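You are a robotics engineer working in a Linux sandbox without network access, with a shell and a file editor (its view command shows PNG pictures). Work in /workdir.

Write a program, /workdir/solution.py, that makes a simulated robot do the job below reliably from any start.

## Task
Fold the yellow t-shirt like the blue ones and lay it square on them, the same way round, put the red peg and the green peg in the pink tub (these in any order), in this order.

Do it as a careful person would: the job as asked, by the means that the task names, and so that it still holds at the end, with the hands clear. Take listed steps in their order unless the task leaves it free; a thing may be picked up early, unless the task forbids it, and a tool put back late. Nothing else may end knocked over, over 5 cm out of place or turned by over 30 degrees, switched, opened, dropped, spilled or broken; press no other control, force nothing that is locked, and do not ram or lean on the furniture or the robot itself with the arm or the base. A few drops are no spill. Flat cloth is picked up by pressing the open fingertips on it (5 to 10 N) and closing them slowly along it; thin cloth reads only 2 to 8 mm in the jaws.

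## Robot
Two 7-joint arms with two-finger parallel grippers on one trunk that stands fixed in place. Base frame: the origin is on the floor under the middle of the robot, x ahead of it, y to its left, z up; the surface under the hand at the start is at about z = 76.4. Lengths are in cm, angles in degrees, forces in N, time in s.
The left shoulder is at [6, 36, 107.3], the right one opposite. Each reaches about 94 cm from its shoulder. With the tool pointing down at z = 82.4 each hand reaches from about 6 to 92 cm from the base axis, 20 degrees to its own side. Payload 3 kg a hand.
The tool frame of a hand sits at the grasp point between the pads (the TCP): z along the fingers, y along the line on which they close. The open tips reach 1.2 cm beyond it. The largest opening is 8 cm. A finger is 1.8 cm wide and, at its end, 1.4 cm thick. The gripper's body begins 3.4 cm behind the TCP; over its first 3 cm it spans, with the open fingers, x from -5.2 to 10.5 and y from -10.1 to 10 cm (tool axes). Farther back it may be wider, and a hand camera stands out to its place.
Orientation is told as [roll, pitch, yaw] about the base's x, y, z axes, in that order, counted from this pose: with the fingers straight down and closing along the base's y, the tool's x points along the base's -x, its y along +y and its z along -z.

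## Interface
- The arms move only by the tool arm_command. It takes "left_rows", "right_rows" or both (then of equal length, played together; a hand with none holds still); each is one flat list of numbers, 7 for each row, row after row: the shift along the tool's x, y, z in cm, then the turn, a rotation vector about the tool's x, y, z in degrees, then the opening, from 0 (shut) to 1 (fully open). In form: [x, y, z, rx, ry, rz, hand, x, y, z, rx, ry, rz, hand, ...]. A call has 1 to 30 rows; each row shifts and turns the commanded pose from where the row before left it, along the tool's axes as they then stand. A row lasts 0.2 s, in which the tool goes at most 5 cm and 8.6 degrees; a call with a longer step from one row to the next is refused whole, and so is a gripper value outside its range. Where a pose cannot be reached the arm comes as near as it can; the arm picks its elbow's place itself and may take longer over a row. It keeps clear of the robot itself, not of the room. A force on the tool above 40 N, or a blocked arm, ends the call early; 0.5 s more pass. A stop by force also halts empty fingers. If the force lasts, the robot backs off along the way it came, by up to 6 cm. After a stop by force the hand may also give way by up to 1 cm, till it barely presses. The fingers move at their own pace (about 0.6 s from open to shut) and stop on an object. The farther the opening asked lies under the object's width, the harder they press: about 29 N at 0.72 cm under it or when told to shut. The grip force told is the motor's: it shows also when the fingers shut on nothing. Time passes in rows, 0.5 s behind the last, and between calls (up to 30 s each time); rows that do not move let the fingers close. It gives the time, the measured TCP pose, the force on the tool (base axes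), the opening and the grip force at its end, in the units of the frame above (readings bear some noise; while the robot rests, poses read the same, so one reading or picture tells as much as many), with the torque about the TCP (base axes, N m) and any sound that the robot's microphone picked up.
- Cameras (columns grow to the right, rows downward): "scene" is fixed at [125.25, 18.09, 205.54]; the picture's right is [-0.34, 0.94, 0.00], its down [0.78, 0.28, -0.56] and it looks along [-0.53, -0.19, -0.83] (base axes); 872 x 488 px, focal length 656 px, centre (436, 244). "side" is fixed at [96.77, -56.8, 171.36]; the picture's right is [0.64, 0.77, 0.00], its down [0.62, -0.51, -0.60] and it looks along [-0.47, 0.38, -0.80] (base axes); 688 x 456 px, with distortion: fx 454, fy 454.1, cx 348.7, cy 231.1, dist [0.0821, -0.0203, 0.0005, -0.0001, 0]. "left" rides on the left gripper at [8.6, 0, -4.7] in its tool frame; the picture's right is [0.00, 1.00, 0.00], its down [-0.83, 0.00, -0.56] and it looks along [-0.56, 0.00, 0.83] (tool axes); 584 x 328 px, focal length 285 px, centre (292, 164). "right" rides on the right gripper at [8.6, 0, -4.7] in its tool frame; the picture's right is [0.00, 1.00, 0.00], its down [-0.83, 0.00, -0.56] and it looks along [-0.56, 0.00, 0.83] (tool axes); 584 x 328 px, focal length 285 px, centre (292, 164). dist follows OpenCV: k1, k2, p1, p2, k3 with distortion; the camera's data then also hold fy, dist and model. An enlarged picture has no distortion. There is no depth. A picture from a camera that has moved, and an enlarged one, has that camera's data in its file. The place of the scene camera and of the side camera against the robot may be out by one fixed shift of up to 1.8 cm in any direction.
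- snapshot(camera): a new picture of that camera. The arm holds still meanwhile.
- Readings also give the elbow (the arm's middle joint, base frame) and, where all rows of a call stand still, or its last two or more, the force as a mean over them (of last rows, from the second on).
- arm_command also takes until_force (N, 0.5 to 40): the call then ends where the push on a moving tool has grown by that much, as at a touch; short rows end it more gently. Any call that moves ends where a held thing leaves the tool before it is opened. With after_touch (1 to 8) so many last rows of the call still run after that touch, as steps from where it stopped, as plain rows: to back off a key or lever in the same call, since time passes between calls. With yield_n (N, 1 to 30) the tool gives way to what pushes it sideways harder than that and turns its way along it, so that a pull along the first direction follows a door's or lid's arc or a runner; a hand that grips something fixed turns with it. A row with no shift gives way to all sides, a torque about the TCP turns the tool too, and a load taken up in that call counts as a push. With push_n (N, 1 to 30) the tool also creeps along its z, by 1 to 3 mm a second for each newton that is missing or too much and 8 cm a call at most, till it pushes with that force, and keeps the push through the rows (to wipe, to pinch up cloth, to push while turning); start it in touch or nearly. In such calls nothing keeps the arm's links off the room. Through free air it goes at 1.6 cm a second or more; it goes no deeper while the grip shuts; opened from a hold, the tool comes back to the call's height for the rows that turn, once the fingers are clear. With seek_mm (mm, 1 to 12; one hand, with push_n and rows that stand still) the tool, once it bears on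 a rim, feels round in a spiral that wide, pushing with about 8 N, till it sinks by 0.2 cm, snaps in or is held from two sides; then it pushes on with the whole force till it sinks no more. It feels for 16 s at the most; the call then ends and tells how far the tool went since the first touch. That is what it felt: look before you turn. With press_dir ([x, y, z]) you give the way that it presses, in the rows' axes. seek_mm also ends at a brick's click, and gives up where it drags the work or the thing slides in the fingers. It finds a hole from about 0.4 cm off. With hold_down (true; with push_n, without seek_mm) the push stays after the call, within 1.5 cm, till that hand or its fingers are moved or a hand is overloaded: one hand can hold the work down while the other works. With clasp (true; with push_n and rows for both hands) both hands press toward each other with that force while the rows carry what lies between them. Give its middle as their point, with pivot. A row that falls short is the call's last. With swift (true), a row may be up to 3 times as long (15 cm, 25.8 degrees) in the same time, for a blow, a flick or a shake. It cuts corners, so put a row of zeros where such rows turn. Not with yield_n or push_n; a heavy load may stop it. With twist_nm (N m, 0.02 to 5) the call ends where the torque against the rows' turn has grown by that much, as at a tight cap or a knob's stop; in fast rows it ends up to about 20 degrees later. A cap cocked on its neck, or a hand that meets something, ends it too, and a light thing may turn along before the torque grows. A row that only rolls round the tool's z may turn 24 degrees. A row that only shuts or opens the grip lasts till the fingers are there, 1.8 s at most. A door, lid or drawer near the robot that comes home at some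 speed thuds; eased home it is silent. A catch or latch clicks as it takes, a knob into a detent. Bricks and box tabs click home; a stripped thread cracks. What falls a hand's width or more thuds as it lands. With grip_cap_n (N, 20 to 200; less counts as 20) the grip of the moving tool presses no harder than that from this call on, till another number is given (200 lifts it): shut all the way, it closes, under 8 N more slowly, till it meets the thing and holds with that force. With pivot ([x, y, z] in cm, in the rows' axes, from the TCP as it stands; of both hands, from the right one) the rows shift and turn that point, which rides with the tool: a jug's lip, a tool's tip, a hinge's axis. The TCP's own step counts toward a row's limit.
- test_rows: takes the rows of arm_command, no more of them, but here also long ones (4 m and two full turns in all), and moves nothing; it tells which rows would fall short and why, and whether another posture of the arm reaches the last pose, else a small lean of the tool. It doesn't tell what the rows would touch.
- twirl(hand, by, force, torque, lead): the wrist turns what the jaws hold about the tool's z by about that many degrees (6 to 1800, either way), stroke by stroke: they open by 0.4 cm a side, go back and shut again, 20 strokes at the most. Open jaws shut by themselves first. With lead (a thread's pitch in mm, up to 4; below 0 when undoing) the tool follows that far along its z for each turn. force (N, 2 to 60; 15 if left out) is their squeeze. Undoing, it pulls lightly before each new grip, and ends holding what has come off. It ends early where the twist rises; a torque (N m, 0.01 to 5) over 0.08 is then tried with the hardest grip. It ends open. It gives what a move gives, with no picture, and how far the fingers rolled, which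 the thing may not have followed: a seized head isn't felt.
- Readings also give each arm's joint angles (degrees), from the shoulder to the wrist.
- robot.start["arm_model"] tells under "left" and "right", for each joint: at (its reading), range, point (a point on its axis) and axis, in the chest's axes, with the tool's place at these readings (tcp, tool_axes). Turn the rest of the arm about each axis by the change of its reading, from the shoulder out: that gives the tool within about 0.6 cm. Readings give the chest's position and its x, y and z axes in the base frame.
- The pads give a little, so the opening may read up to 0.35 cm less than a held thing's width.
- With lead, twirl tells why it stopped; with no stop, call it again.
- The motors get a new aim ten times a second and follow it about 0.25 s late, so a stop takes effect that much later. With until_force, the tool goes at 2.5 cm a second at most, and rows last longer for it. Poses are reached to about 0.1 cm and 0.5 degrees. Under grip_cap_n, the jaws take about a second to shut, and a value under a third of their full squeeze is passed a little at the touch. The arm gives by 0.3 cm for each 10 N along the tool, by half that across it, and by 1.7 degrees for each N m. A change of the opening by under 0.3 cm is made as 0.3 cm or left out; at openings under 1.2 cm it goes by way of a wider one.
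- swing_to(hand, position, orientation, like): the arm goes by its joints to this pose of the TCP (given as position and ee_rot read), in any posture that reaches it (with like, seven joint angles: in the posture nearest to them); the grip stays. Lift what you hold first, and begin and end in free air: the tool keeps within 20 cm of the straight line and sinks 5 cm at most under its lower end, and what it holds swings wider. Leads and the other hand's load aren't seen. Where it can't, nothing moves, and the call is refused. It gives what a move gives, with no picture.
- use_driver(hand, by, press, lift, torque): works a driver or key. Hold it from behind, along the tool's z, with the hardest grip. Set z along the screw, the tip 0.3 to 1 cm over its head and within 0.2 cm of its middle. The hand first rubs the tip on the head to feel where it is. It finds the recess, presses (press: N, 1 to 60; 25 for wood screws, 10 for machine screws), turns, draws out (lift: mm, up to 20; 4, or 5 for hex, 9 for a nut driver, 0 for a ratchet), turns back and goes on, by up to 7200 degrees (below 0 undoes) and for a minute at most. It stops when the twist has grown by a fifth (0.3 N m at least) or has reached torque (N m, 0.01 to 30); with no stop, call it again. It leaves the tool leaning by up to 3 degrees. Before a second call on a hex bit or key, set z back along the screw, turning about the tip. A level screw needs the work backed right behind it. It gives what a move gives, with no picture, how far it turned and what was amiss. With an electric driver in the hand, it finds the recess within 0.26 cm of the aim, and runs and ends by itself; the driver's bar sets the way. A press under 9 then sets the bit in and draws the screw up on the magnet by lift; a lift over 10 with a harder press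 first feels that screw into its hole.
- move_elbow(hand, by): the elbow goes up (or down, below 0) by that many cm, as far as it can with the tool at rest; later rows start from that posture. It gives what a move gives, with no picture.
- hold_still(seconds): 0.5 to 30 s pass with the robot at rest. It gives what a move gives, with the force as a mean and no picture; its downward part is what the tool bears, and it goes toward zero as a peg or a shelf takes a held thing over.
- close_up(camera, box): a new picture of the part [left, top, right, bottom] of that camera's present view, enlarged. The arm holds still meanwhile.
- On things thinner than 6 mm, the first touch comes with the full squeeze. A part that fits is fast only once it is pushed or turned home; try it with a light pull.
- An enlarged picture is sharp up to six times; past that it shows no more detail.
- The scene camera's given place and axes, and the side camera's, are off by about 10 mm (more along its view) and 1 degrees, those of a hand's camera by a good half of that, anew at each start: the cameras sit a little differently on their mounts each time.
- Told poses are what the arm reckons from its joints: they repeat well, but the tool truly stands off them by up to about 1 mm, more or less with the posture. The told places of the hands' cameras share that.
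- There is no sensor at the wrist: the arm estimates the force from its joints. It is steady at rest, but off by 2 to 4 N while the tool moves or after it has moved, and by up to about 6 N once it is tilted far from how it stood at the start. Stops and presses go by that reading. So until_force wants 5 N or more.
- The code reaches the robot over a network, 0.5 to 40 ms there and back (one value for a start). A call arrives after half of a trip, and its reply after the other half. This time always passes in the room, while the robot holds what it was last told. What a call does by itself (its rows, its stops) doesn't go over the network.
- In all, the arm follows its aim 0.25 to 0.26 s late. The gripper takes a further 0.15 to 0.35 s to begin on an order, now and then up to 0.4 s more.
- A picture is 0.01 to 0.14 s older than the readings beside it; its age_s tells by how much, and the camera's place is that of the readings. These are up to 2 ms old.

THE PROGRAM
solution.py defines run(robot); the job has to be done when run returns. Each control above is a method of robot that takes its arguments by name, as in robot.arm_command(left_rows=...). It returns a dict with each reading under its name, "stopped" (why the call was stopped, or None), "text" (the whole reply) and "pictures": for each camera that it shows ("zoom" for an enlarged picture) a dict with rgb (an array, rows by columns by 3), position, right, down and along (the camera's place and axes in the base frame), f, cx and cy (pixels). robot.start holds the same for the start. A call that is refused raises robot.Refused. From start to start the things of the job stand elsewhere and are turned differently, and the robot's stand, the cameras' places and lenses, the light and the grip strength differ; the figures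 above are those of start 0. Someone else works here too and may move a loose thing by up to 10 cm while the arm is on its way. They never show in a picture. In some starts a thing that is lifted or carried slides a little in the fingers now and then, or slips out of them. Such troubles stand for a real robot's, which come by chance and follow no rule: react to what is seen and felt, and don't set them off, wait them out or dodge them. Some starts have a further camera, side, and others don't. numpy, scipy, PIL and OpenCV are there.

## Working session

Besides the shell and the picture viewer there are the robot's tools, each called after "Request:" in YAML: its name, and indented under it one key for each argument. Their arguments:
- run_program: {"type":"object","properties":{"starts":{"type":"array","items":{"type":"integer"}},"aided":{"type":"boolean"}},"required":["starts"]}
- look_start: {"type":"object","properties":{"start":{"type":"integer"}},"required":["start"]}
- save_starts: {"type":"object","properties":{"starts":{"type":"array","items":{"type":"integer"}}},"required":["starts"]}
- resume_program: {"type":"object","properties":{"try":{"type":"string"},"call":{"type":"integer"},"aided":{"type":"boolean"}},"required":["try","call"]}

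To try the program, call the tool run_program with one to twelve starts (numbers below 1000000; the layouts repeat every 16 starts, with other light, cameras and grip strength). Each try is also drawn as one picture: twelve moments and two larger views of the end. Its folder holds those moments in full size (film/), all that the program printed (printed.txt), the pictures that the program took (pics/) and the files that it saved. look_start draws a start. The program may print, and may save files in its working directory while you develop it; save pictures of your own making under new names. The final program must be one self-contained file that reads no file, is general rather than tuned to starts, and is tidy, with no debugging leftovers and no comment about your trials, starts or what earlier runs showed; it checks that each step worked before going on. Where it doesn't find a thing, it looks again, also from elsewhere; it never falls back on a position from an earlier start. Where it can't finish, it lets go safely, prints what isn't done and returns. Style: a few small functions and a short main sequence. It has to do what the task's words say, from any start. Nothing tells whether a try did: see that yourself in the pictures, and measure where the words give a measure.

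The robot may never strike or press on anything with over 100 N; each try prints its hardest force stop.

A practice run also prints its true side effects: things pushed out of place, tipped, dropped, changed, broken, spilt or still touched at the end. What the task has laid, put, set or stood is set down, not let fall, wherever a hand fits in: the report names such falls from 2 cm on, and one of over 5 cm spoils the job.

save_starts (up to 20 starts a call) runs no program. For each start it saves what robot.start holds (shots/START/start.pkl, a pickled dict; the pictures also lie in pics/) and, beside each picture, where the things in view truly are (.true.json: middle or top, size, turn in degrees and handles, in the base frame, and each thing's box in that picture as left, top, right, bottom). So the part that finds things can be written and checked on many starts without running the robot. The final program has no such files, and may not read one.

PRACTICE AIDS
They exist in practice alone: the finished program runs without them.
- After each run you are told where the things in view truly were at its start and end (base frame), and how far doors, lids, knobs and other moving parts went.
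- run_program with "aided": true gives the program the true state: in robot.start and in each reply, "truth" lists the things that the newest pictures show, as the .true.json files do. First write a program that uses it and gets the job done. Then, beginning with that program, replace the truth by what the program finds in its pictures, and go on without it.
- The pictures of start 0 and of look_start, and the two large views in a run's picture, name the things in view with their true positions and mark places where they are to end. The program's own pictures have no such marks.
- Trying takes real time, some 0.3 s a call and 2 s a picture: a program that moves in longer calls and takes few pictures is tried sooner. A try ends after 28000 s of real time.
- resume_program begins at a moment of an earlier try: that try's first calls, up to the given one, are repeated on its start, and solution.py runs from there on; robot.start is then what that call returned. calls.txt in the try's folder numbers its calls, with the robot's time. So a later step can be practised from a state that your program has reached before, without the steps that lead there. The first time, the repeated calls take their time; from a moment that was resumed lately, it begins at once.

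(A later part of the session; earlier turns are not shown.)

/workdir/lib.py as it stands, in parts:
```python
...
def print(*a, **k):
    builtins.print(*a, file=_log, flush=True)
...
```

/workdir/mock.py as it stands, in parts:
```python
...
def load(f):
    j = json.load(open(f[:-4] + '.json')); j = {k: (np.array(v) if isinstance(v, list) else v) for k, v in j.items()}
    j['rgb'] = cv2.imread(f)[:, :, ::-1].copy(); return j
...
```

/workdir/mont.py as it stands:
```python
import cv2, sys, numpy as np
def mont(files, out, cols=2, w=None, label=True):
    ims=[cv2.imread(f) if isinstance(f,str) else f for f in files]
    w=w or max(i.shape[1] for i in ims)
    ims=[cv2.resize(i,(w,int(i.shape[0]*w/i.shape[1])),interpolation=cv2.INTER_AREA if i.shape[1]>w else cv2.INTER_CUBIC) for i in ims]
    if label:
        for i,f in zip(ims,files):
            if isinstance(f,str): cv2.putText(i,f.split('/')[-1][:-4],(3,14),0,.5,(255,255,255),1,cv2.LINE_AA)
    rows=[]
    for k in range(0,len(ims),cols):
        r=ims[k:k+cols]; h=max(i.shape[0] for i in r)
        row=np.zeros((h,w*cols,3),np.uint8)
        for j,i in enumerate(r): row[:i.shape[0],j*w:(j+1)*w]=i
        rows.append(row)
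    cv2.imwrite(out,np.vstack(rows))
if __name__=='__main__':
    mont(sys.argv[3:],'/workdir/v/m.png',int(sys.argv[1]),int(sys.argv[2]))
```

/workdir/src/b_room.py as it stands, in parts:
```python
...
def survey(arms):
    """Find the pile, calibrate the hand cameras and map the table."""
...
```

View /workdir/v/m.png

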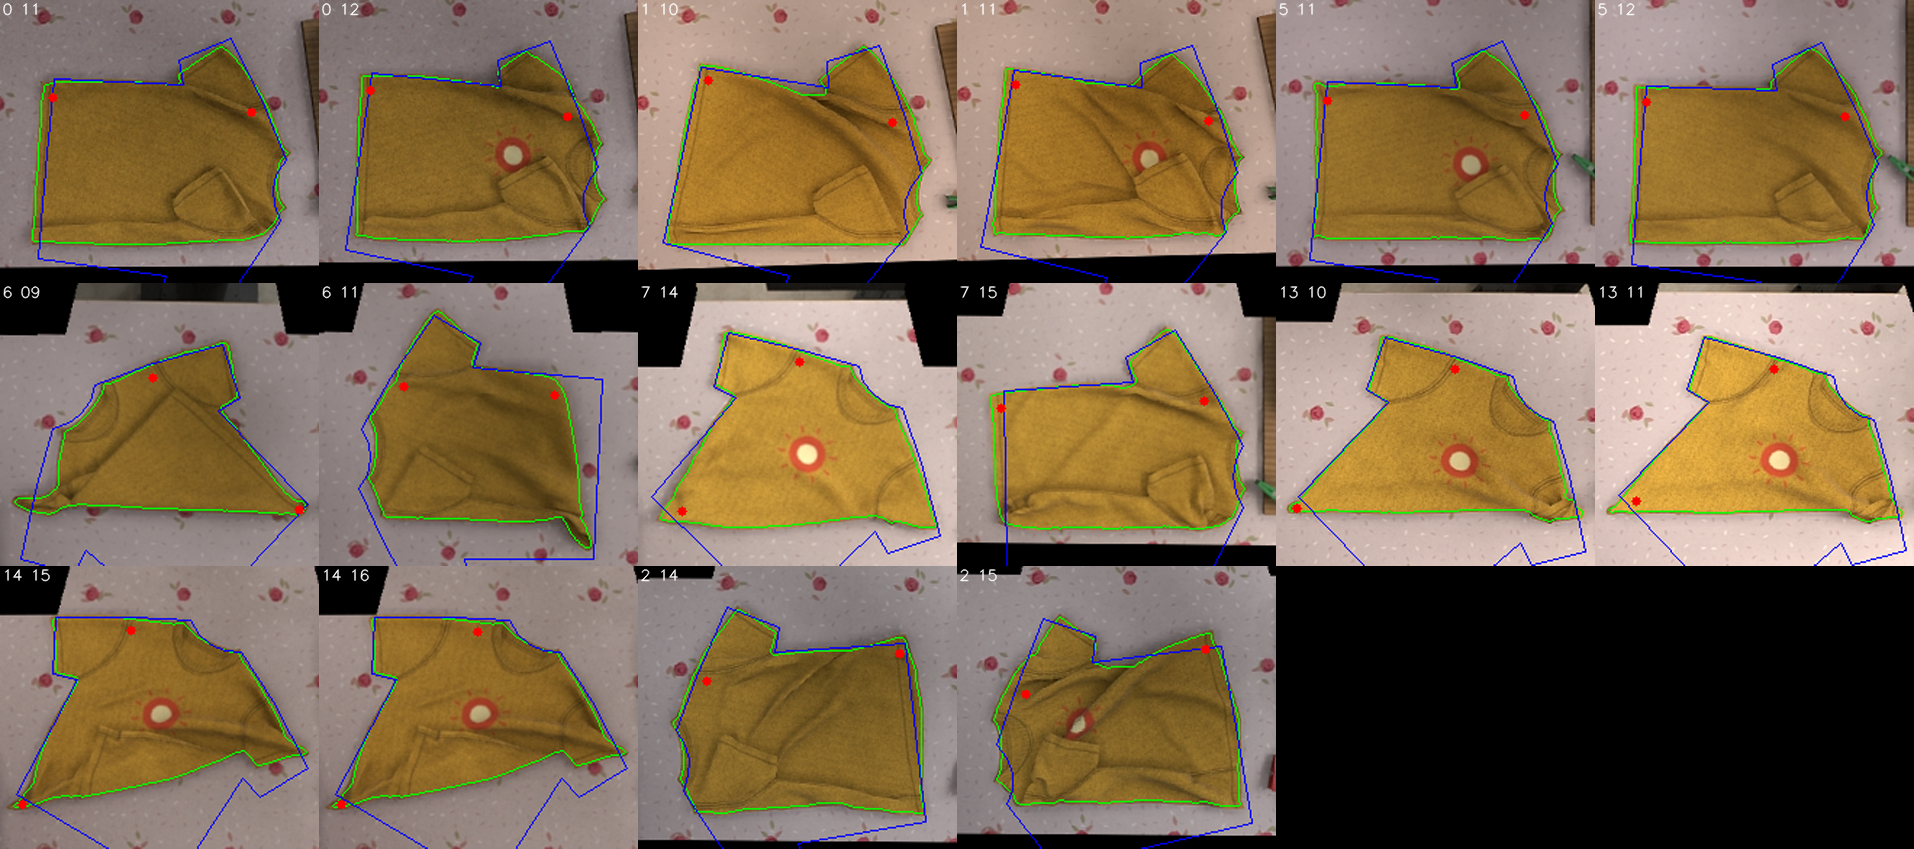

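```bash
cd /workdir; python3 - <<'E'
import glob,json,re
for k in (13,10):
    last=None
    for f in sorted(glob.glob(f'runs/013_start{k}/truth*.json')):
        for t in json.load(open(f)):
            if t['name']=='right tool box catch' and t['centre']!=last: print(k,f[-8:-5],t['centre']); last=t['centre']
E
grep -h room runs/013_start{13,10,2,3,12,14}/log.txt | cut -c1-60; for k in 2 3 10; do echo == $k; sed -n '/SHIRT NOT/,$p' runs/013_start$k/log.txt | grep -vE 'snapshot|\[d' | grep -E 'peg|TROUBLE|plan|limit|test' | cut -c1-260 | head -4; done; python3 - <<'E'
import glob,cv2
from mont import mont
fs=[cv2.imread(f)[:,60:640] for f in sorted(glob.glob('runs/013_start13/d*survey.png'))]+[cv2.imread(sorted(glob.glob(f'runs/013_start{k}/d*_peg.png'))[0]) for k in (2,3,10)]+[cv2.imread(sorted(glob.glob(f'runs/013_start{k}/d*_tub.png'))[-1]) for k in (0,)]
mont(fs,'v/m.png',6,300)
E
```

```text
13 002 [63.8, -62.7, 89.6]
13 053 [64.2, -64.7, 89.6]
13 062 [64.2, -65.1, 89.6]
10 002 [63.8, -32.7, 89.6]
10 065 [63.8, -33.4, 89.6]
room [39.4 10.9] 24.25 -3.25 -63.25 -29.6 ['pile', 'red peg'
room [39.4 39.5] 23.25 27.75 -33.25 -0.25 ['pile', 'red peg'
room [43.8 35.6] 29.5 22.0 21.75 -2.5 ['pile', 'red peg', 'g
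room [49.  30.5] 34.0 18.0 -43.75 -10.0 ['pile', 'red peg', 
room [58.3 29.2] 44.25 17.75 -43.5 -10.25 ['pile', 'red peg'
room [39.9  0.3] 24.25 -12.25 -73.25 -36.8 ['pile', 'red peg
== 2
   tub [65.5 41.1] (array([65.5, 41. ]), -90.0, 9.25, 9.25) {'red peg': np.float64(0.0), 'green peg': np.float64(0.0)}
   peg red peg (array([66.2, 21.5]), -14.036239624023438, 5.525149822235107, 1.947749376296997)
   no plan [0] [[]]
   no plan [0] [[]]
== 3
   tub [70.5 35.9] (array([70.5, 35.9]), 0.0, 9.25, 9.0) {'red peg': np.float64(0.0), 'green peg': np.float64(0.0)}
   peg red peg (array([70.2, 26.4]), 0.0, 5.75, 2.0)
   no plan [0] [[]]
   no plan [0] [[]]
== 10
   tub [60.3 46.6] (array([60.2, 46.5]), -90.0, 9.25, 9.25) {'red peg': np.float64(0.0), 'green peg': np.float64(0.0)}
   peg red peg (array([57.6, 25.8]), -12.52880859375, 5.754611015319824, 1.7413970232009888)
   plan (0,) [('l', [58.0, 26.0, 78.0, -193.0, -0.0, 0.0], [58.0, 26.0, 78.0, -193.0, -0.0, 0.0])]
   plan (0,) [('l', [60.0, 47.0, 84.0, -70.0, 0.0, 0.0], [60.0, 47.0, 79.0, -70.0, 0.0, 0.0])]
```

View /workdir/v/m.png

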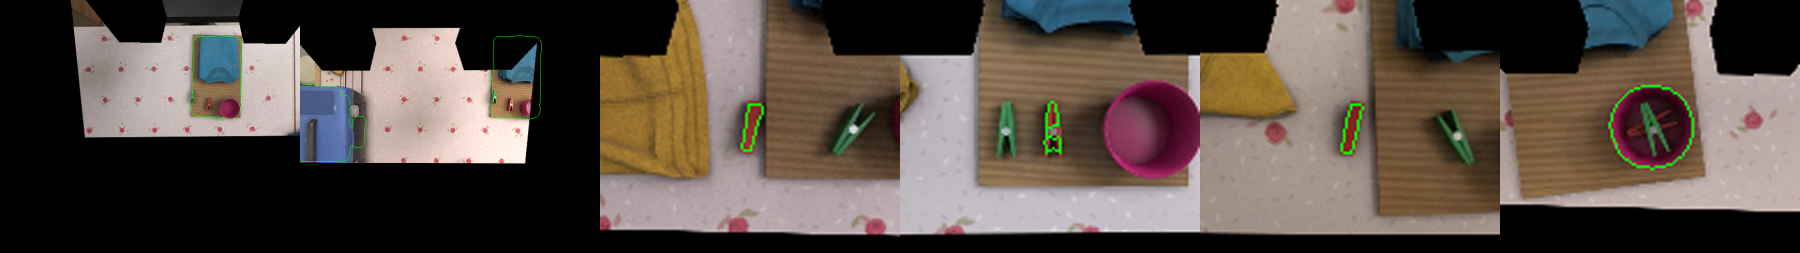

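```bash
cd /workdir && ls && wc -l src/*.py && cat src/a_base.py
```

```text
__pycache__
build.py
core.py
core_old.py
dev.py
exp.py
lib.py
log.txt
mock.py
mont.py
motion.py
pics
rep.sh
runs
sheet.py
shots
solution.py
src
start0
v
vis.py
  385 src/a_base.py
  111 src/b_room.py
  317 src/c_shirt.py
  111 src/d_pegs.py
  924 total
"""Fold the yellow t-shirt onto the blue pile, then put the two pegs into the pink tub.

Lengths are in cm, angles in degrees, heights above the table. A pose is
[x, y, z, yaw, lean x, lean y]; the lean is the way the fingers point off the vertical.
A leg maps hands to poses and may also give the "grip" (cm) and the "step" (cm a row).
"""
from itertools import combinations, islice, product

import cv2
import numpy as np
from numpy.linalg import norm
from scipy import ndimage
from scipy.optimize import least_squares
from scipy.spatial.transform import Rotation
import sys; sys.path.insert(0, "/workdir"); import dev  # dev

HANDS = ("left", "right")
SIDE = {"left": 1, "right": -1}
SHOULDER = {hand: np.array([6.0, 36.0 * SIDE[hand], 107.3]) for hand in HANDS}
CAMERA = np.array([8.6, 0, -4.7])
TABLE = 76.4
TIP = 1.2
PILE_HEIGHT = 5.0
TUB_RIM, TUB_FLOOR = 4.9, 1.2
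BODY = np.array([(x, y, -3.4) for x in np.linspace(-5.2, 10.5, 12) for y in np.linspace(-10.1, 10.1, 15)
                 if x < 5.2 or abs(y) < 5] + [(7 * np.cos(a), 7 * np.sin(a), -13) for a in np.arange(0, 6.2, 0.4)])

CELL = 0.25
ORIGIN = np.array([10.0, -110.0])
GRID = ORIGIN + CELL * np.stack(np.mgrid[:380, :800], -1)
LOOKOUTS = ((55, -20), (55, 35), (50, -65), (72, -30), (72, 30))


class Trouble(Exception):
    """A step did not work out."""


# ---------------------------------------------------------------- geometry

def unit(v):
    return np.asarray(v, float) / (norm(v) + 1e-9)


def heading(v):
    return np.degrees(np.arctan2(v[1], v[0]))


def toward(angle):
    return np.array([np.cos(np.radians(angle)), np.sin(np.radians(angle))])


def wrap(angle, period=360):
    return (angle + period / 2) % period - period / 2


def pose(xy, height, yaw, lean=(0, 0)):
    return np.array([xy[0], xy[1], TABLE + height, yaw, *lean], float)


def raised(p, height):
    return pose(p, height, p[3], p[4:])


def tilt(lean):
    return Rotation.from_rotvec([lean[1], -lean[0], 0], degrees=True).as_matrix()


def axes(p):
    return tilt(p[4:]) @ Rotation.from_euler("z", p[3], degrees=True).as_matrix() @ np.diag([-1.0, 1.0, -1.0])


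def drawn_back(p, rise):
    """The pose moved back along the fingers until it is so much higher."""
    fingers = axes(p)[:, 2]
    return p + [*(fingers * rise / fingers[2]), 0, 0, 0]


def bearing(hand, xy):
    return heading(xy[:2] - SHOULDER[hand][:2])


def mid_yaw(hand, xy):
    """The yaw at which the wrist is in the middle of its range."""
    return bearing(hand, xy) - 45 * SIDE[hand]


def easy_yaw(hand, xy, yaw):
    return mid_yaw(hand, xy) + wrap(yaw - mid_yaw(hand, xy))


def by_distance(xy):
    return sorted(HANDS, key=lambda hand: norm(xy[:2] - SHOULDER[hand][:2]))


def stretch(hand, p):
    """Distance from the shoulder to the wrist."""
    fingers = axes(p)[:, 2]
    flange = p[:3] - SHOULDER[hand] - 21 * fingers
    return norm(flange - 8.8 * unit(flange - (flange @ fingers) * fingers))


def eased(hand, p, level_jaws=False):
    """The pose turned and leant just so far that the arm is neither twisted, stretched nor cramped."""
    twist = p[3] - mid_yaw(hand, p)
    p = p - [0, 0, 0, np.sign(twist) * np.clip(abs(twist) - 150, 0, 30), 0, 0]
    out = toward(bearing(hand, p))
    if level_jaws:
        out = toward(p[3]) * np.sign(toward(p[3]) @ out)
    out = out if stretch(hand, p) > 45 else -out
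    for lean in range(0, 19 if level_jaws else 61, 2):
        leant = p + [0, 0, 0, 0, *(lean * out)]
        if 21 < stretch(hand, leant) < 69:
            break
    return leant


def parked(hand):
    return pose((36, 50 * SIDE[hand]), 36, -70 * SIDE[hand])


def view_pose(hand, xy, height, turn=0, lean=29):
    """The pose that puts the hand's camera over xy; at the usual lean it looks straight down."""
    yaw = np.clip((turn - 180) * SIDE[hand], mid_yaw(hand, xy) - 155, mid_yaw(hand, xy) + 155)
    p = pose(xy, height, yaw, -lean * toward(yaw))
    p[:3] -= axes(p) @ CAMERA
    return p


# ---------------------------------------------------------------- arms

class Arms:
    """Moves the hands through legs and takes pictures with their cameras."""

    def __init__(self, robot):
        self.robot, self.state = robot, robot.start
        self.grip = {hand: 1.0 for hand in HANDS}
        self.mount = {hand: np.zeros(6) for hand in HANDS}

    def opening(self, hand):
        return self.state[hand + "_opening"]

    def pose(self, hand):
        turn = Rotation.from_euler("xyz", self.state[hand + "_ee_rot"], degrees=True).as_matrix()
        lean = -unit(turn[:2, 2]) * np.degrees(np.arccos(min(1, turn[2, 2])))
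        position = np.array(self.state[hand + "_position"])
        wrist = bearing(hand, position) + SIDE[hand] * self.state[hand + "_joint angles"][6]
        return np.array([*position, wrist + wrap(heading((tilt(lean).T @ turn)[:, 0]) - wrist), *lean])

    def rows(self, legs, coarse=False):
        """The command rows for the legs, and the poses in which they end."""
        hands = [hand for hand in HANDS if any(hand in leg for leg in legs)]
        now, grip, rows = {h: self.pose(h) for h in hands}, dict(self.grip), {h: [] for h in hands}
        for leg in legs:
            goal = {h: leg.get(h, now[h]) for h in hands}
            step, turn = (400, 90) if coarse else (leg.get("step", 4.8), 7.8)
            count = 1 + int(max(max(norm(d[:3]) / step, norm(d[3:]) / turn) for d in (goal[h] - now[h] for h in hands)))
            for hand in hands:
                if hand in leg and "grip" in leg:
                    grip[hand] = leg["grip"] / 8
                path = np.linspace(now[hand], goal[hand], count + 1)
                for a, b in zip(path, path[1:]):
                    twist = Rotation.from_matrix(axes(a).T @ axes(b)).as_rotvec(degrees=True)
                    rows[hand].append([*(axes(a).T @ (b - a)[:3]), *twist, grip[hand]])
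            now = goal
        return rows, now

    def reaches(self, legs):
        rows = {hand + "_rows": np.ravel(r).tolist() for hand, r in self.rows(legs, coarse=True)[0].items()}
        try:
            return "short" not in self.robot.test_rows(**rows)["text"]
        except self.robot.Refused:
            return False

    def send(self, rows, **options):
        """Play the rows; tells whether they ran to their end."""
        for first in range(0, max(map(len, rows.values())), 30):
            flat = {hand + "_rows": np.ravel(r[first:first + 30]).tolist() for hand, r in rows.items()}
            self.state = self.robot.arm_command(**flat, **options)
            self.grip.update({hand: flat[hand + "_rows"][-1] for hand in rows})
            if self.state["stopped"] or "out of reach" in self.state["text"]:
                return False
        return True

    def follow(self, legs):
        rows, goal = self.rows(legs)
        self.send(rows)
        if any(norm((self.pose(hand) - goal[hand])[:3]) > 2 for hand in goal):
            raise Trouble(self.state["stopped"] or "a pose was out of reach")

    def touch(self, hand, goal):
        """Go slowly toward the goal until the hand meets something, then ease off."""
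        rows = self.rows([{hand: goal, "step": 0.3}])[0]
        if not self.send(rows, until_force=5):
            self.follow([{hand: drawn_back(self.pose(hand), 0.35)}])

    def jaws(self, hands, opening):
        self.send({hand: [[0] * 6 + [opening / 8]] for hand in hands})

    def rise(self):
        return {hand: raised(self.pose(hand), max(16, self.pose(hand)[2] - TABLE)) for hand in HANDS}

    def picture(self, hand):
        """A new picture of the hand's camera, with the open fingers blacked out."""
        picture = corrected(self.robot.snapshot(camera=hand)["pictures"][hand], self.mount[hand])
        rgb, p = np.maximum(picture["rgb"], 1), self.pose(hand)
        for side in (1, -1):
            finger = np.array(list(product((-1.5, 1.7), (3.3 * side, 6.6 * side), (-2, 1.8))))
            outline = cv2.convexHull(project(picture, p[:3] + finger @ axes(p).T).astype(np.int32))
            cv2.fillConvexPoly(rgb, outline, (0, 0, 0))
        return {**picture, "rgb": rgb}

    def look(self, xy, height):
        xy = np.clip(xy, (42, -75), (84, 70))
        hand, other = by_distance(xy)
        self.follow([self.rise(), {hand: view_pose(hand, xy, height), other: parked(other), "grip": 8}])
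        return self.picture(hand)


# ---------------------------------------------------------------- pictures

def lifted(xy, height):
    return np.insert(np.asarray(xy, float), 2, TABLE + height, axis=-1)


def project(picture, points):
    rays = points - picture["position"]
    scale = picture["f"] / np.maximum(rays @ picture["along"], 1e-3)
    return np.stack([picture["cx"] + scale * (rays @ picture["right"]),
                     picture["cy"] + scale * (rays @ picture["down"])], -1)


def on_table(picture, pixels):
    slopes = (pixels - (picture["cx"], picture["cy"])) / picture["f"]
    rays = picture["along"] + slopes @ np.array([picture["right"], picture["down"]])
    return picture["position"] + rays * (TABLE - picture["position"][2]) / rays[:, 2:]


def plan_view(picture, height):
    """The picture drawn on GRID at that height; black where nothing is seen."""
    pixels = project(picture, lifted(GRID, height)).astype(np.float32) - 0.5
    return cv2.remap(picture["rgb"], pixels[..., 0], pixels[..., 1], cv2.INTER_LINEAR)


def hsv(rgb):
    smooth = cv2.GaussianBlur(rgb, (0, 0), 0.8).astype(np.float32) / 255
    return np.moveaxis(cv2.cvtColor(smooth, cv2.COLOR_RGB2HSV), -1, 0)


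def morph(mask, operation, radius):
    size = 2 * round(radius / CELL) + 1
    disc = cv2.getStructuringElement(cv2.MORPH_ELLIPSE, (size, size))
    return cv2.morphologyEx(mask.astype(np.uint8), operation, disc) > 0


def blobs(mask, least):
    """The connected parts of at least so many square cm, largest first."""
    _, labels, stats, _ = cv2.connectedComponentsWithStats(mask.astype(np.uint8))
    order = 1 + np.argsort(-stats[1:, 4])
    return [labels == label for label in order if stats[label, 4] * CELL ** 2 >= least]


def largest(mask, least):
    parts = blobs(morph(mask, cv2.MORPH_OPEN, CELL), least)
    return ndimage.binary_fill_holes(parts[0]) if parts else np.zeros_like(mask)


def coloured(rgb, hue, spread, saturation):
    h, s, v = hsv(rgb)
    return (abs(wrap(h - hue)) < spread) & (s > saturation) & (v > 0.08)


def yellow(rgb):
    h, s, v = hsv(rgb)
    return largest((h > 31) & (h < 58) & (s * h / 60 / (1.001 - s) > 0.85) & (v > 0.1), 40)


def blue(rgb):
    return largest(coloured(rgb, 196, 16, 0.33), 120)


def pink(rgb):
    return largest(coloured(rgb, 334, 15, 0.6), 25)


def peg_shaped(mask):
    for part in blobs(morph(mask, cv2.MORPH_CLOSE, 0.5), 3):
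        _, _, length, width = rectangle(part)
        if 4.5 < length < 7.8 and width < 3.4:
            return part
    return np.zeros_like(mask)


def centre(mask):
    return GRID[mask].mean(0)


def rectangle(mask):
    """Middle, heading of the long side, length and width of the tightest rectangle."""
    middle, sides, angle = cv2.minAreaRect(GRID[mask].astype(np.float32))
    return np.array(middle), wrap(angle + 90 * (sides[1] > sides[0]), 180), max(sides) + CELL, min(sides) + CELL


def depth(mask):
    """Distance from the mask's edge, positive inside."""
    inside = mask.astype(np.uint8)
    cells = cv2.distanceTransform(inside, cv2.DIST_L2, 5) - cv2.distanceTransform(1 - inside, cv2.DIST_L2, 5)
    return CELL * (cells - 0.5 * np.sign(cells))


def sample(field, points):
    cells = (np.atleast_2d(points)[:, :2] - ORIGIN) / CELL
    return ndimage.map_coordinates(field, cells.T, order=1, mode="nearest")


def find(arms, name, detect, guess, distance=58, height=0.3):
    """Plan view and mask of a thing seen whole and from nearly above; searches if it is not at the guess."""
    for spot, camera_height in [(guess, distance), (guess, 50)] + [(spot, 58) for spot in LOOKOUTS]:
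        for _ in range(3):
            rgb = plan_view(arms.look(spot, camera_height), height)
            mask = detect(rgb)
            if not mask.any():
                break
            whole = rgb[morph(mask, cv2.MORPH_DILATE, 0.75)].any(axis=1).all()
            if whole and camera_height == distance and norm(centre(mask) - spot) < distance / 3:
                return rgb, mask
            dev.show("cut", rgb, mask)  # dev
            spot, camera_height = centre(mask), distance
    raise Trouble(f"the {name} was not found")


# ---------------------------------------------------------------- camera mounts

def corrected(picture, mount):
    """The picture with its camera shifted and turned by the error of its mount."""
    told = np.column_stack([picture["right"], picture["down"], picture["along"]])
    right, down, along = (told @ Rotation.from_rotvec(mount[3:], degrees=True).as_matrix()).T
    return {**picture, "position": picture["position"] + told @ mount[:3], "right": right, "down": down, "along": along}


def table_pattern(picture):
    rgb = plan_view(picture, 0)
    grey = np.log(rgb[..., 1].astype(np.float32) + 8)
    _, s, v = hsv(rgb)
    bare = morph((s < 0.33) & (v > 0.25), cv2.MORPH_CLOSE, 2) & rgb.any(axis=2)
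    return cv2.GaussianBlur(grey, (0, 0), 1) - cv2.GaussianBlur(grey, (0, 0), 5), morph(bare, cv2.MORPH_ERODE, 3)


def ties(first, second):
    """Pixels in two pictures that show the same spots of the table."""
    (a, bare_a), (b, bare_b), spots = table_pattern(first), table_pattern(second), []
    corners = cv2.goodFeaturesToTrack(a, 70, 0.003, 12, mask=(bare_a & bare_b).astype(np.uint8))
    for c, r in [] if corners is None else corners[:, 0].astype(int):
        window = b[r - 21:r + 22, c - 21:c + 22]
        if window.shape == (43, 43):
            fit = cv2.matchTemplate(window, a[r - 9:r + 10, c - 9:c + 10], cv2.TM_CCOEFF_NORMED)
            _, score, _, best = cv2.minMaxLoc(cv2.resize(fit, None, fx=5, fy=5, interpolation=cv2.INTER_CUBIC))
            if score > 0.7:
                spots.append((GRID[r, c], GRID[r, c] + CELL * ((np.array(best[::-1]) - 2) / 5 - 12)))
    spots = lifted(np.reshape(spots, (-1, 2, 2)), 0)
    return project(first, spots[:, 0]), project(second, spots[:, 1])


def mount_error(pictures):
    """The mount error that makes the table's pattern agree in all the pictures."""
    pairs = [(a, b, *ties(a, b)) for a, b in combinations(pictures, 2)]

    def misfit(mount):
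        errors = [project(corrected(b, mount), on_table(corrected(a, mount), here)) - there for a, b, here, there in pairs]
        return np.append(0.5 * mount, np.vstack(errors))

    rough = least_squares(misfit, np.zeros(6), loss="soft_l1", f_scale=0.6).x
    dev.log("calib", rough.round(2).tolist(), len(misfit(rough)) // 2, np.median(abs(misfit(rough))))  # dev
    return least_squares(misfit, rough, loss="cauchy", f_scale=0.6).x


def calibrate(arms, spots):
    """Look at a bare spot of the table with each hand from four sides, and note the mount errors."""
    pictures = {hand: [] for hand in spots}
    for height, turn, lean in ((60, 0, 29), (32, 20, 30), (26, 70, 4), (32, 130, 30)):
        back = height * np.tan(np.radians(29 - lean))
        arms.follow([{hand: view_pose(hand, spot - back * toward((turn - 180) * SIDE[hand]), height, turn, lean)
                      for hand, spot in spots.items()}])
        for hand in spots:
            pictures[hand].append(arms.picture(hand))
    arms.mount.update({hand: mount_error(pictures[hand]) for hand in spots})
```

```bash
cd /workdir && cat src/b_room.py && cat src/d_pegs.py
```

```text
# ---------------------------------------------------------------- the table

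class Room:
    """What stands on the table, and the free lane beside the board in which the shirt is handled."""

    def __init__(self):
        self.heights = {}
        self.near = self.lane = self.left = self.tub = self.pile = None

    def note(self, name, mask, height, margin=0.5):
        self.heights[name] = height * morph(mask, cv2.MORPH_DILATE, margin).astype(np.float32)

    def height(self, points, but=()):
        return np.max([sample(field, points) for name, field in self.heights.items() if name not in but], axis=0)

    def clearance(self, p, but=()):
        """How far the gripper's body is above what lies under it."""
        points = p[:3] + BODY @ axes(p).T
        return np.min(points[:, 2] - TABLE - self.height(points, but))

    def bare(self, xy, radius):
        return self.height([xy + radius * toward(angle) for angle in range(0, 360, 20)]).max() < 0.1

    def allows(self, hand, path):
        """Whether the path suits the arm's range and keeps the gripper off the things on the table."""
        bad = [(k, round(p[3] - mid_yaw(hand, p)), round(stretch(hand, p)), round(float(self.clearance(p)), 1), p[:2].round().tolist()) for k, p in enumerate(path) if abs(p[3] - mid_yaw(hand, p)) > 155 or not 18.5 < stretch(hand, p) < 71.5 or self.clearance(p) < 0.5]; dev.why += [(hand[0], *bad[0])] if bad else []  # dev
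        return (all(abs(p[3] - mid_yaw(hand, p)) < 155 and 18.5 < stretch(hand, p) < 71.5 for p in path)
                and all(self.clearance(p) > 0.5 for a, b in zip(path, path[1:]) for p in np.linspace(a, b, 6)))


def red_peg(rgb):
    return peg_shaped(coloured(rgb, 4, 11, 0.58))


def green_peg(rgb):
    return peg_shaped(coloured(rgb, 128, 28, 0.36))


PEGS = {"red peg": red_peg, "green peg": green_peg}


def large_things(rgb):
    """Masks of all that is large and darker or more colourful than the tablecloth, except the shirt."""
    h, s, v = hsv(rgb)
    seen = morph(rgb.any(axis=2), cv2.MORPH_ERODE, 0.5)
    shirt = morph(yellow(rgb) & (h > 34), cv2.MORPH_DILATE, 1)
    other = ((s > 0.38) | (v < 0.5 * np.median(v[seen]))) & seen & ~shirt
    return blobs(morph(morph(other, cv2.MORPH_CLOSE, 0.5), cv2.MORPH_OPEN, 3), 30)


def survey(arms):
    """Find the pile, calibrate the hand cameras and map the table."""
    room = Room()
    _, pile = find(arms, "blue pile", blue, (52, 20), height=PILE_HEIGHT)
    room.pile = centre(pile)
    calibrate(arms, {"left": room.pile + (6, 30), "right": room.pile + (6, -42)})
    room.note("pile", pile, PILE_HEIGHT + 0.3)
    tall, board = np.zeros_like(pile), pile.copy()
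    for shift in ((10, -8), (24, -52)):
        picture = arms.look(room.pile + shift, 58)
        rgb = plan_view(picture, 0.8)
        for part in large_things(rgb):
            if (part & morph(pile, cv2.MORPH_DILATE, 4)).any():
                board |= part
            elif centre(part)[0] > room.pile[0] + 5 and abs(centre(part)[1] - room.pile[1] + 35) > 25:
                tall |= part
        for name, detect in PEGS.items():
            if name not in room.heights and detect(rgb).any():
                room.note(name, detect(rgb), 2.4)
        if room.tub is None and pink(rgb).any():
            room.tub = centre(pink(rgb))
            room.note("tub", pink(plan_view(picture, TUB_RIM)), TUB_RIM)
        dev.show("survey", rgb, tall | board, whole=True)  # dev
    room.note("board", board, 0.8)
    room.note("tall", np.maximum.accumulate(tall), 22, 1)
    room.near = GRID[board][:, 0].min() - 3
    room.left = GRID[board][:, 1].min()
    right = GRID[tall & (GRID[..., 1] < room.left) & (GRID[..., 0] < 90)][:, 1].max(initial=-200)
    room.lane = min(max(room.left - np.clip(27 + room.left / 5, 24.5, 28), right + 31.5), room.left - 24.5)
    dev.log("room", room.pile, room.near, room.left, right, room.lane, list(room.heights))  # dev
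    return room


def route(hand, spot, onward=()):
    """A path down to the spot from above, and on through further poses."""
    return [eased(hand, drawn_back(spot, 11)), drawn_back(spot, 2), spot] + [eased(hand, p) for p in onward]


def legs_of(paths):
    return [dict(zip(paths, poses)) for poses in zip(*paths.values())]


def choose(arms, room, options):
    """For each hand the first of its optional paths that is clear and in reach, or None; idle hands park."""
    fitting = [list(islice((path for path in paths if room.allows(hand, path)), 4)) for hand, paths in options.items()]
    for ranks in sorted(product(*(range(len(paths)) for paths in fitting)), key=sum):
        paths = {hand: fits[rank] for hand, fits, rank in zip(options, fitting, ranks)}
        first, *others = legs_of(paths)
        if arms.reaches([arms.rise(), {**{hand: parked(hand) for hand in HANDS}, **first}, *others]):
            dev.log("   plan", ranks, [(h[0], p[2].round().tolist(), p[-1].round().tolist()) for h, p in paths.items()]); dev.why.clear()  # dev
            return paths
    dev.log("   no plan", list(map(len, fitting)), [list(dict.fromkeys(str(w) for w in dev.why if w[0] == h[0]))[:3] for h, f in zip(options, fitting) if not f]); dev.why.clear()  # dev
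    return None


def approach(arms, paths, gap):
    """Bring the open fingers to just over the spots of the paths."""
    above, over = legs_of(paths)[:2]
    arms.follow([arms.rise(), {**{hand: parked(hand) for hand in HANDS}, **above, "grip": gap}, over])


# ---------------------------------------------------------------- pegs

PEG_GAP = 4.0


def peg_grasps(room, hand, mask):
    """Paths to grasps across the peg whose fingers keep clear of its neighbours, the plainest first."""
    middle, angle, _, _ = rectangle(mask)
    floor = sample(room.heights["board"], middle)[0]
    options = product((0, 15, -15, 30, -30), (0, 12, -12, 24, -24, 34, -34), (0, 1, -1), (0, 180))
    for skew, lean, shift, flip in sorted(options, key=lambda o: abs(o[0]) + abs(o[1]) + 12 * abs(o[2])):
        yaw = easy_yaw(hand, middle, angle + flip + skew)
        grasp = pose(middle + shift * toward(angle), floor + TIP + 0.2, yaw, lean * toward(yaw))
        fingers = [grasp[:2] + along * toward(yaw) + side * (PEG_GAP / 2 + out) * toward(yaw + 90)
                   for along, out, side in product((-0.9, 0.9), (0, 1.4), (1, -1))]
        if room.height(fingers, but=("board",)).max() < 0.5:
            yield route(hand, grasp)


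def take_peg(arms, room, name):
    """Pick the peg up; gives the hand, and the way from its fingers to the peg's middle along its yaw."""
    rgb, mask = find(arms, name, PEGS[name], room.places[name], 26, 1.8)
    room.places[name] = centre(mask)
    room.heights.pop(name, None)
    dev.log("   peg", name, rectangle(mask)); dev.show("peg", rgb, mask)  # dev
    choices = (choose(arms, room, {hand: peg_grasps(room, hand, mask)}) for hand in by_distance(room.tub))
    paths = next(filter(None, choices), None)
    if not paths:
        raise Trouble(f"the {name} cannot be reached")
    (hand, (*_, grasp)), = paths.items()
    approach(arms, paths, PEG_GAP)
    arms.touch(hand, drawn_back(grasp, -1.2))
    arms.jaws([hand], 0)
    arms.follow([{hand: drawn_back(arms.pose(hand), 6), "step": 2.5}])
    if not 0.7 < arms.opening(hand) < 2.6:
        raise Trouble(f"the {name} is not in the fingers")
    return hand, (rectangle(mask)[0] - grasp[:2]) @ toward(grasp[3])


def set_in_tub(arms, room, hand, offset):
    """Lower the held peg into the tub until it touches, across a peg that already lies there."""
    def paths():
        for yaw in sorted(range(-180, 180, 10), key=lambda yaw: -abs(wrap(yaw - room.last_peg, 180))):
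            low = eased(hand, pose(room.tub - offset * toward(yaw), TUB_FLOOR + TIP + 0.2, easy_yaw(hand, room.tub, yaw)), True)
            yield [eased(hand, raised(arms.pose(hand), 12)), eased(hand, drawn_back(low, 9.5)), drawn_back(low, 4.5), low]

    chosen = choose(arms, room, {hand: paths()})
    if not chosen:
        raise Trouble("the tub cannot be reached")
    *way, low = chosen[hand]
    arms.follow([{hand: p} for p in way])
    arms.touch(hand, drawn_back(low, -0.4))
    if arms.pose(hand)[2] > TABLE + TUB_RIM + 0.6:
        raise Trouble("the peg met the tub's rim")
    arms.jaws([hand], arms.opening(hand) + 1)
    arms.follow([{hand: drawn_back(arms.pose(hand), 7), "step": 2.5}])
    room.last_peg = low[3]


def pegs_in_tub(arms, room):
    """Look into the tub; gives the names of the pegs seen in it."""
    rgb, tub = find(arms, "pink tub", pink, room.tub, 26, TUB_RIM)
    room.tub = centre(tub)
    room.note("tub", tub, TUB_RIM, 0.25)
    inside = norm(GRID - room.tub, axis=-1) < 3.8
    areas = {"red peg": (coloured(rgb, 4, 11, 0.58) & inside).sum() * CELL ** 2, "green peg": (coloured(rgb, 128, 28, 0.36) & inside).sum() * CELL ** 2}
    dev.log("   tub", room.tub, rectangle(tub), areas)  # dev
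    dev.show("tub", rgb, tub)  # dev
    return [name for name in PEGS if areas[name] > 1]


def stow_pegs(arms, room):
    room.last_peg = 25
    room.places = {name: centre(room.heights[name] > 0) if name in room.heights else room.tub for name in PEGS}
    for _ in range(8):
        stowed = pegs_in_tub(arms, room)
        left = [name for name in PEGS if name not in stowed]
        if not left:
            return
        try:
            set_in_tub(arms, room, *take_peg(arms, room, left[0]))
        except Trouble as trouble:
            dev.log("TROUBLE", trouble)  # dev
            let_go(arms, room)
    raise Trouble("a peg would not go into the tub")


# ---------------------------------------------------------------- the job

def let_go(arms, room):
    """Bring down whatever the hands hold, open them and lift them clear."""
    holding = [hand for hand in HANDS if arms.grip[hand] == 0 and arms.opening(hand) >= 0.1]
    low = {}
    for hand in holding:
        p = arms.pose(hand)
        low[hand] = drawn_back(p, -max(0, min(room.clearance(p) - 2, p[2] - TABLE - room.height(p)[0] - 3)))
    if low:
        arms.send(arms.rows([low])[0])
    arms.jaws(HANDS, 3.2)
    arms.send(arms.rows([arms.rise()])[0])


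def run(robot):
    robot = dev.Spy(robot)  # dev
    arms = Arms(robot)
    room = survey(arms)
    fold_shirt(arms, room)
    stow_pegs(arms, room)
    arms.follow([arms.rise(), {hand: parked(hand) for hand in HANDS}])
```

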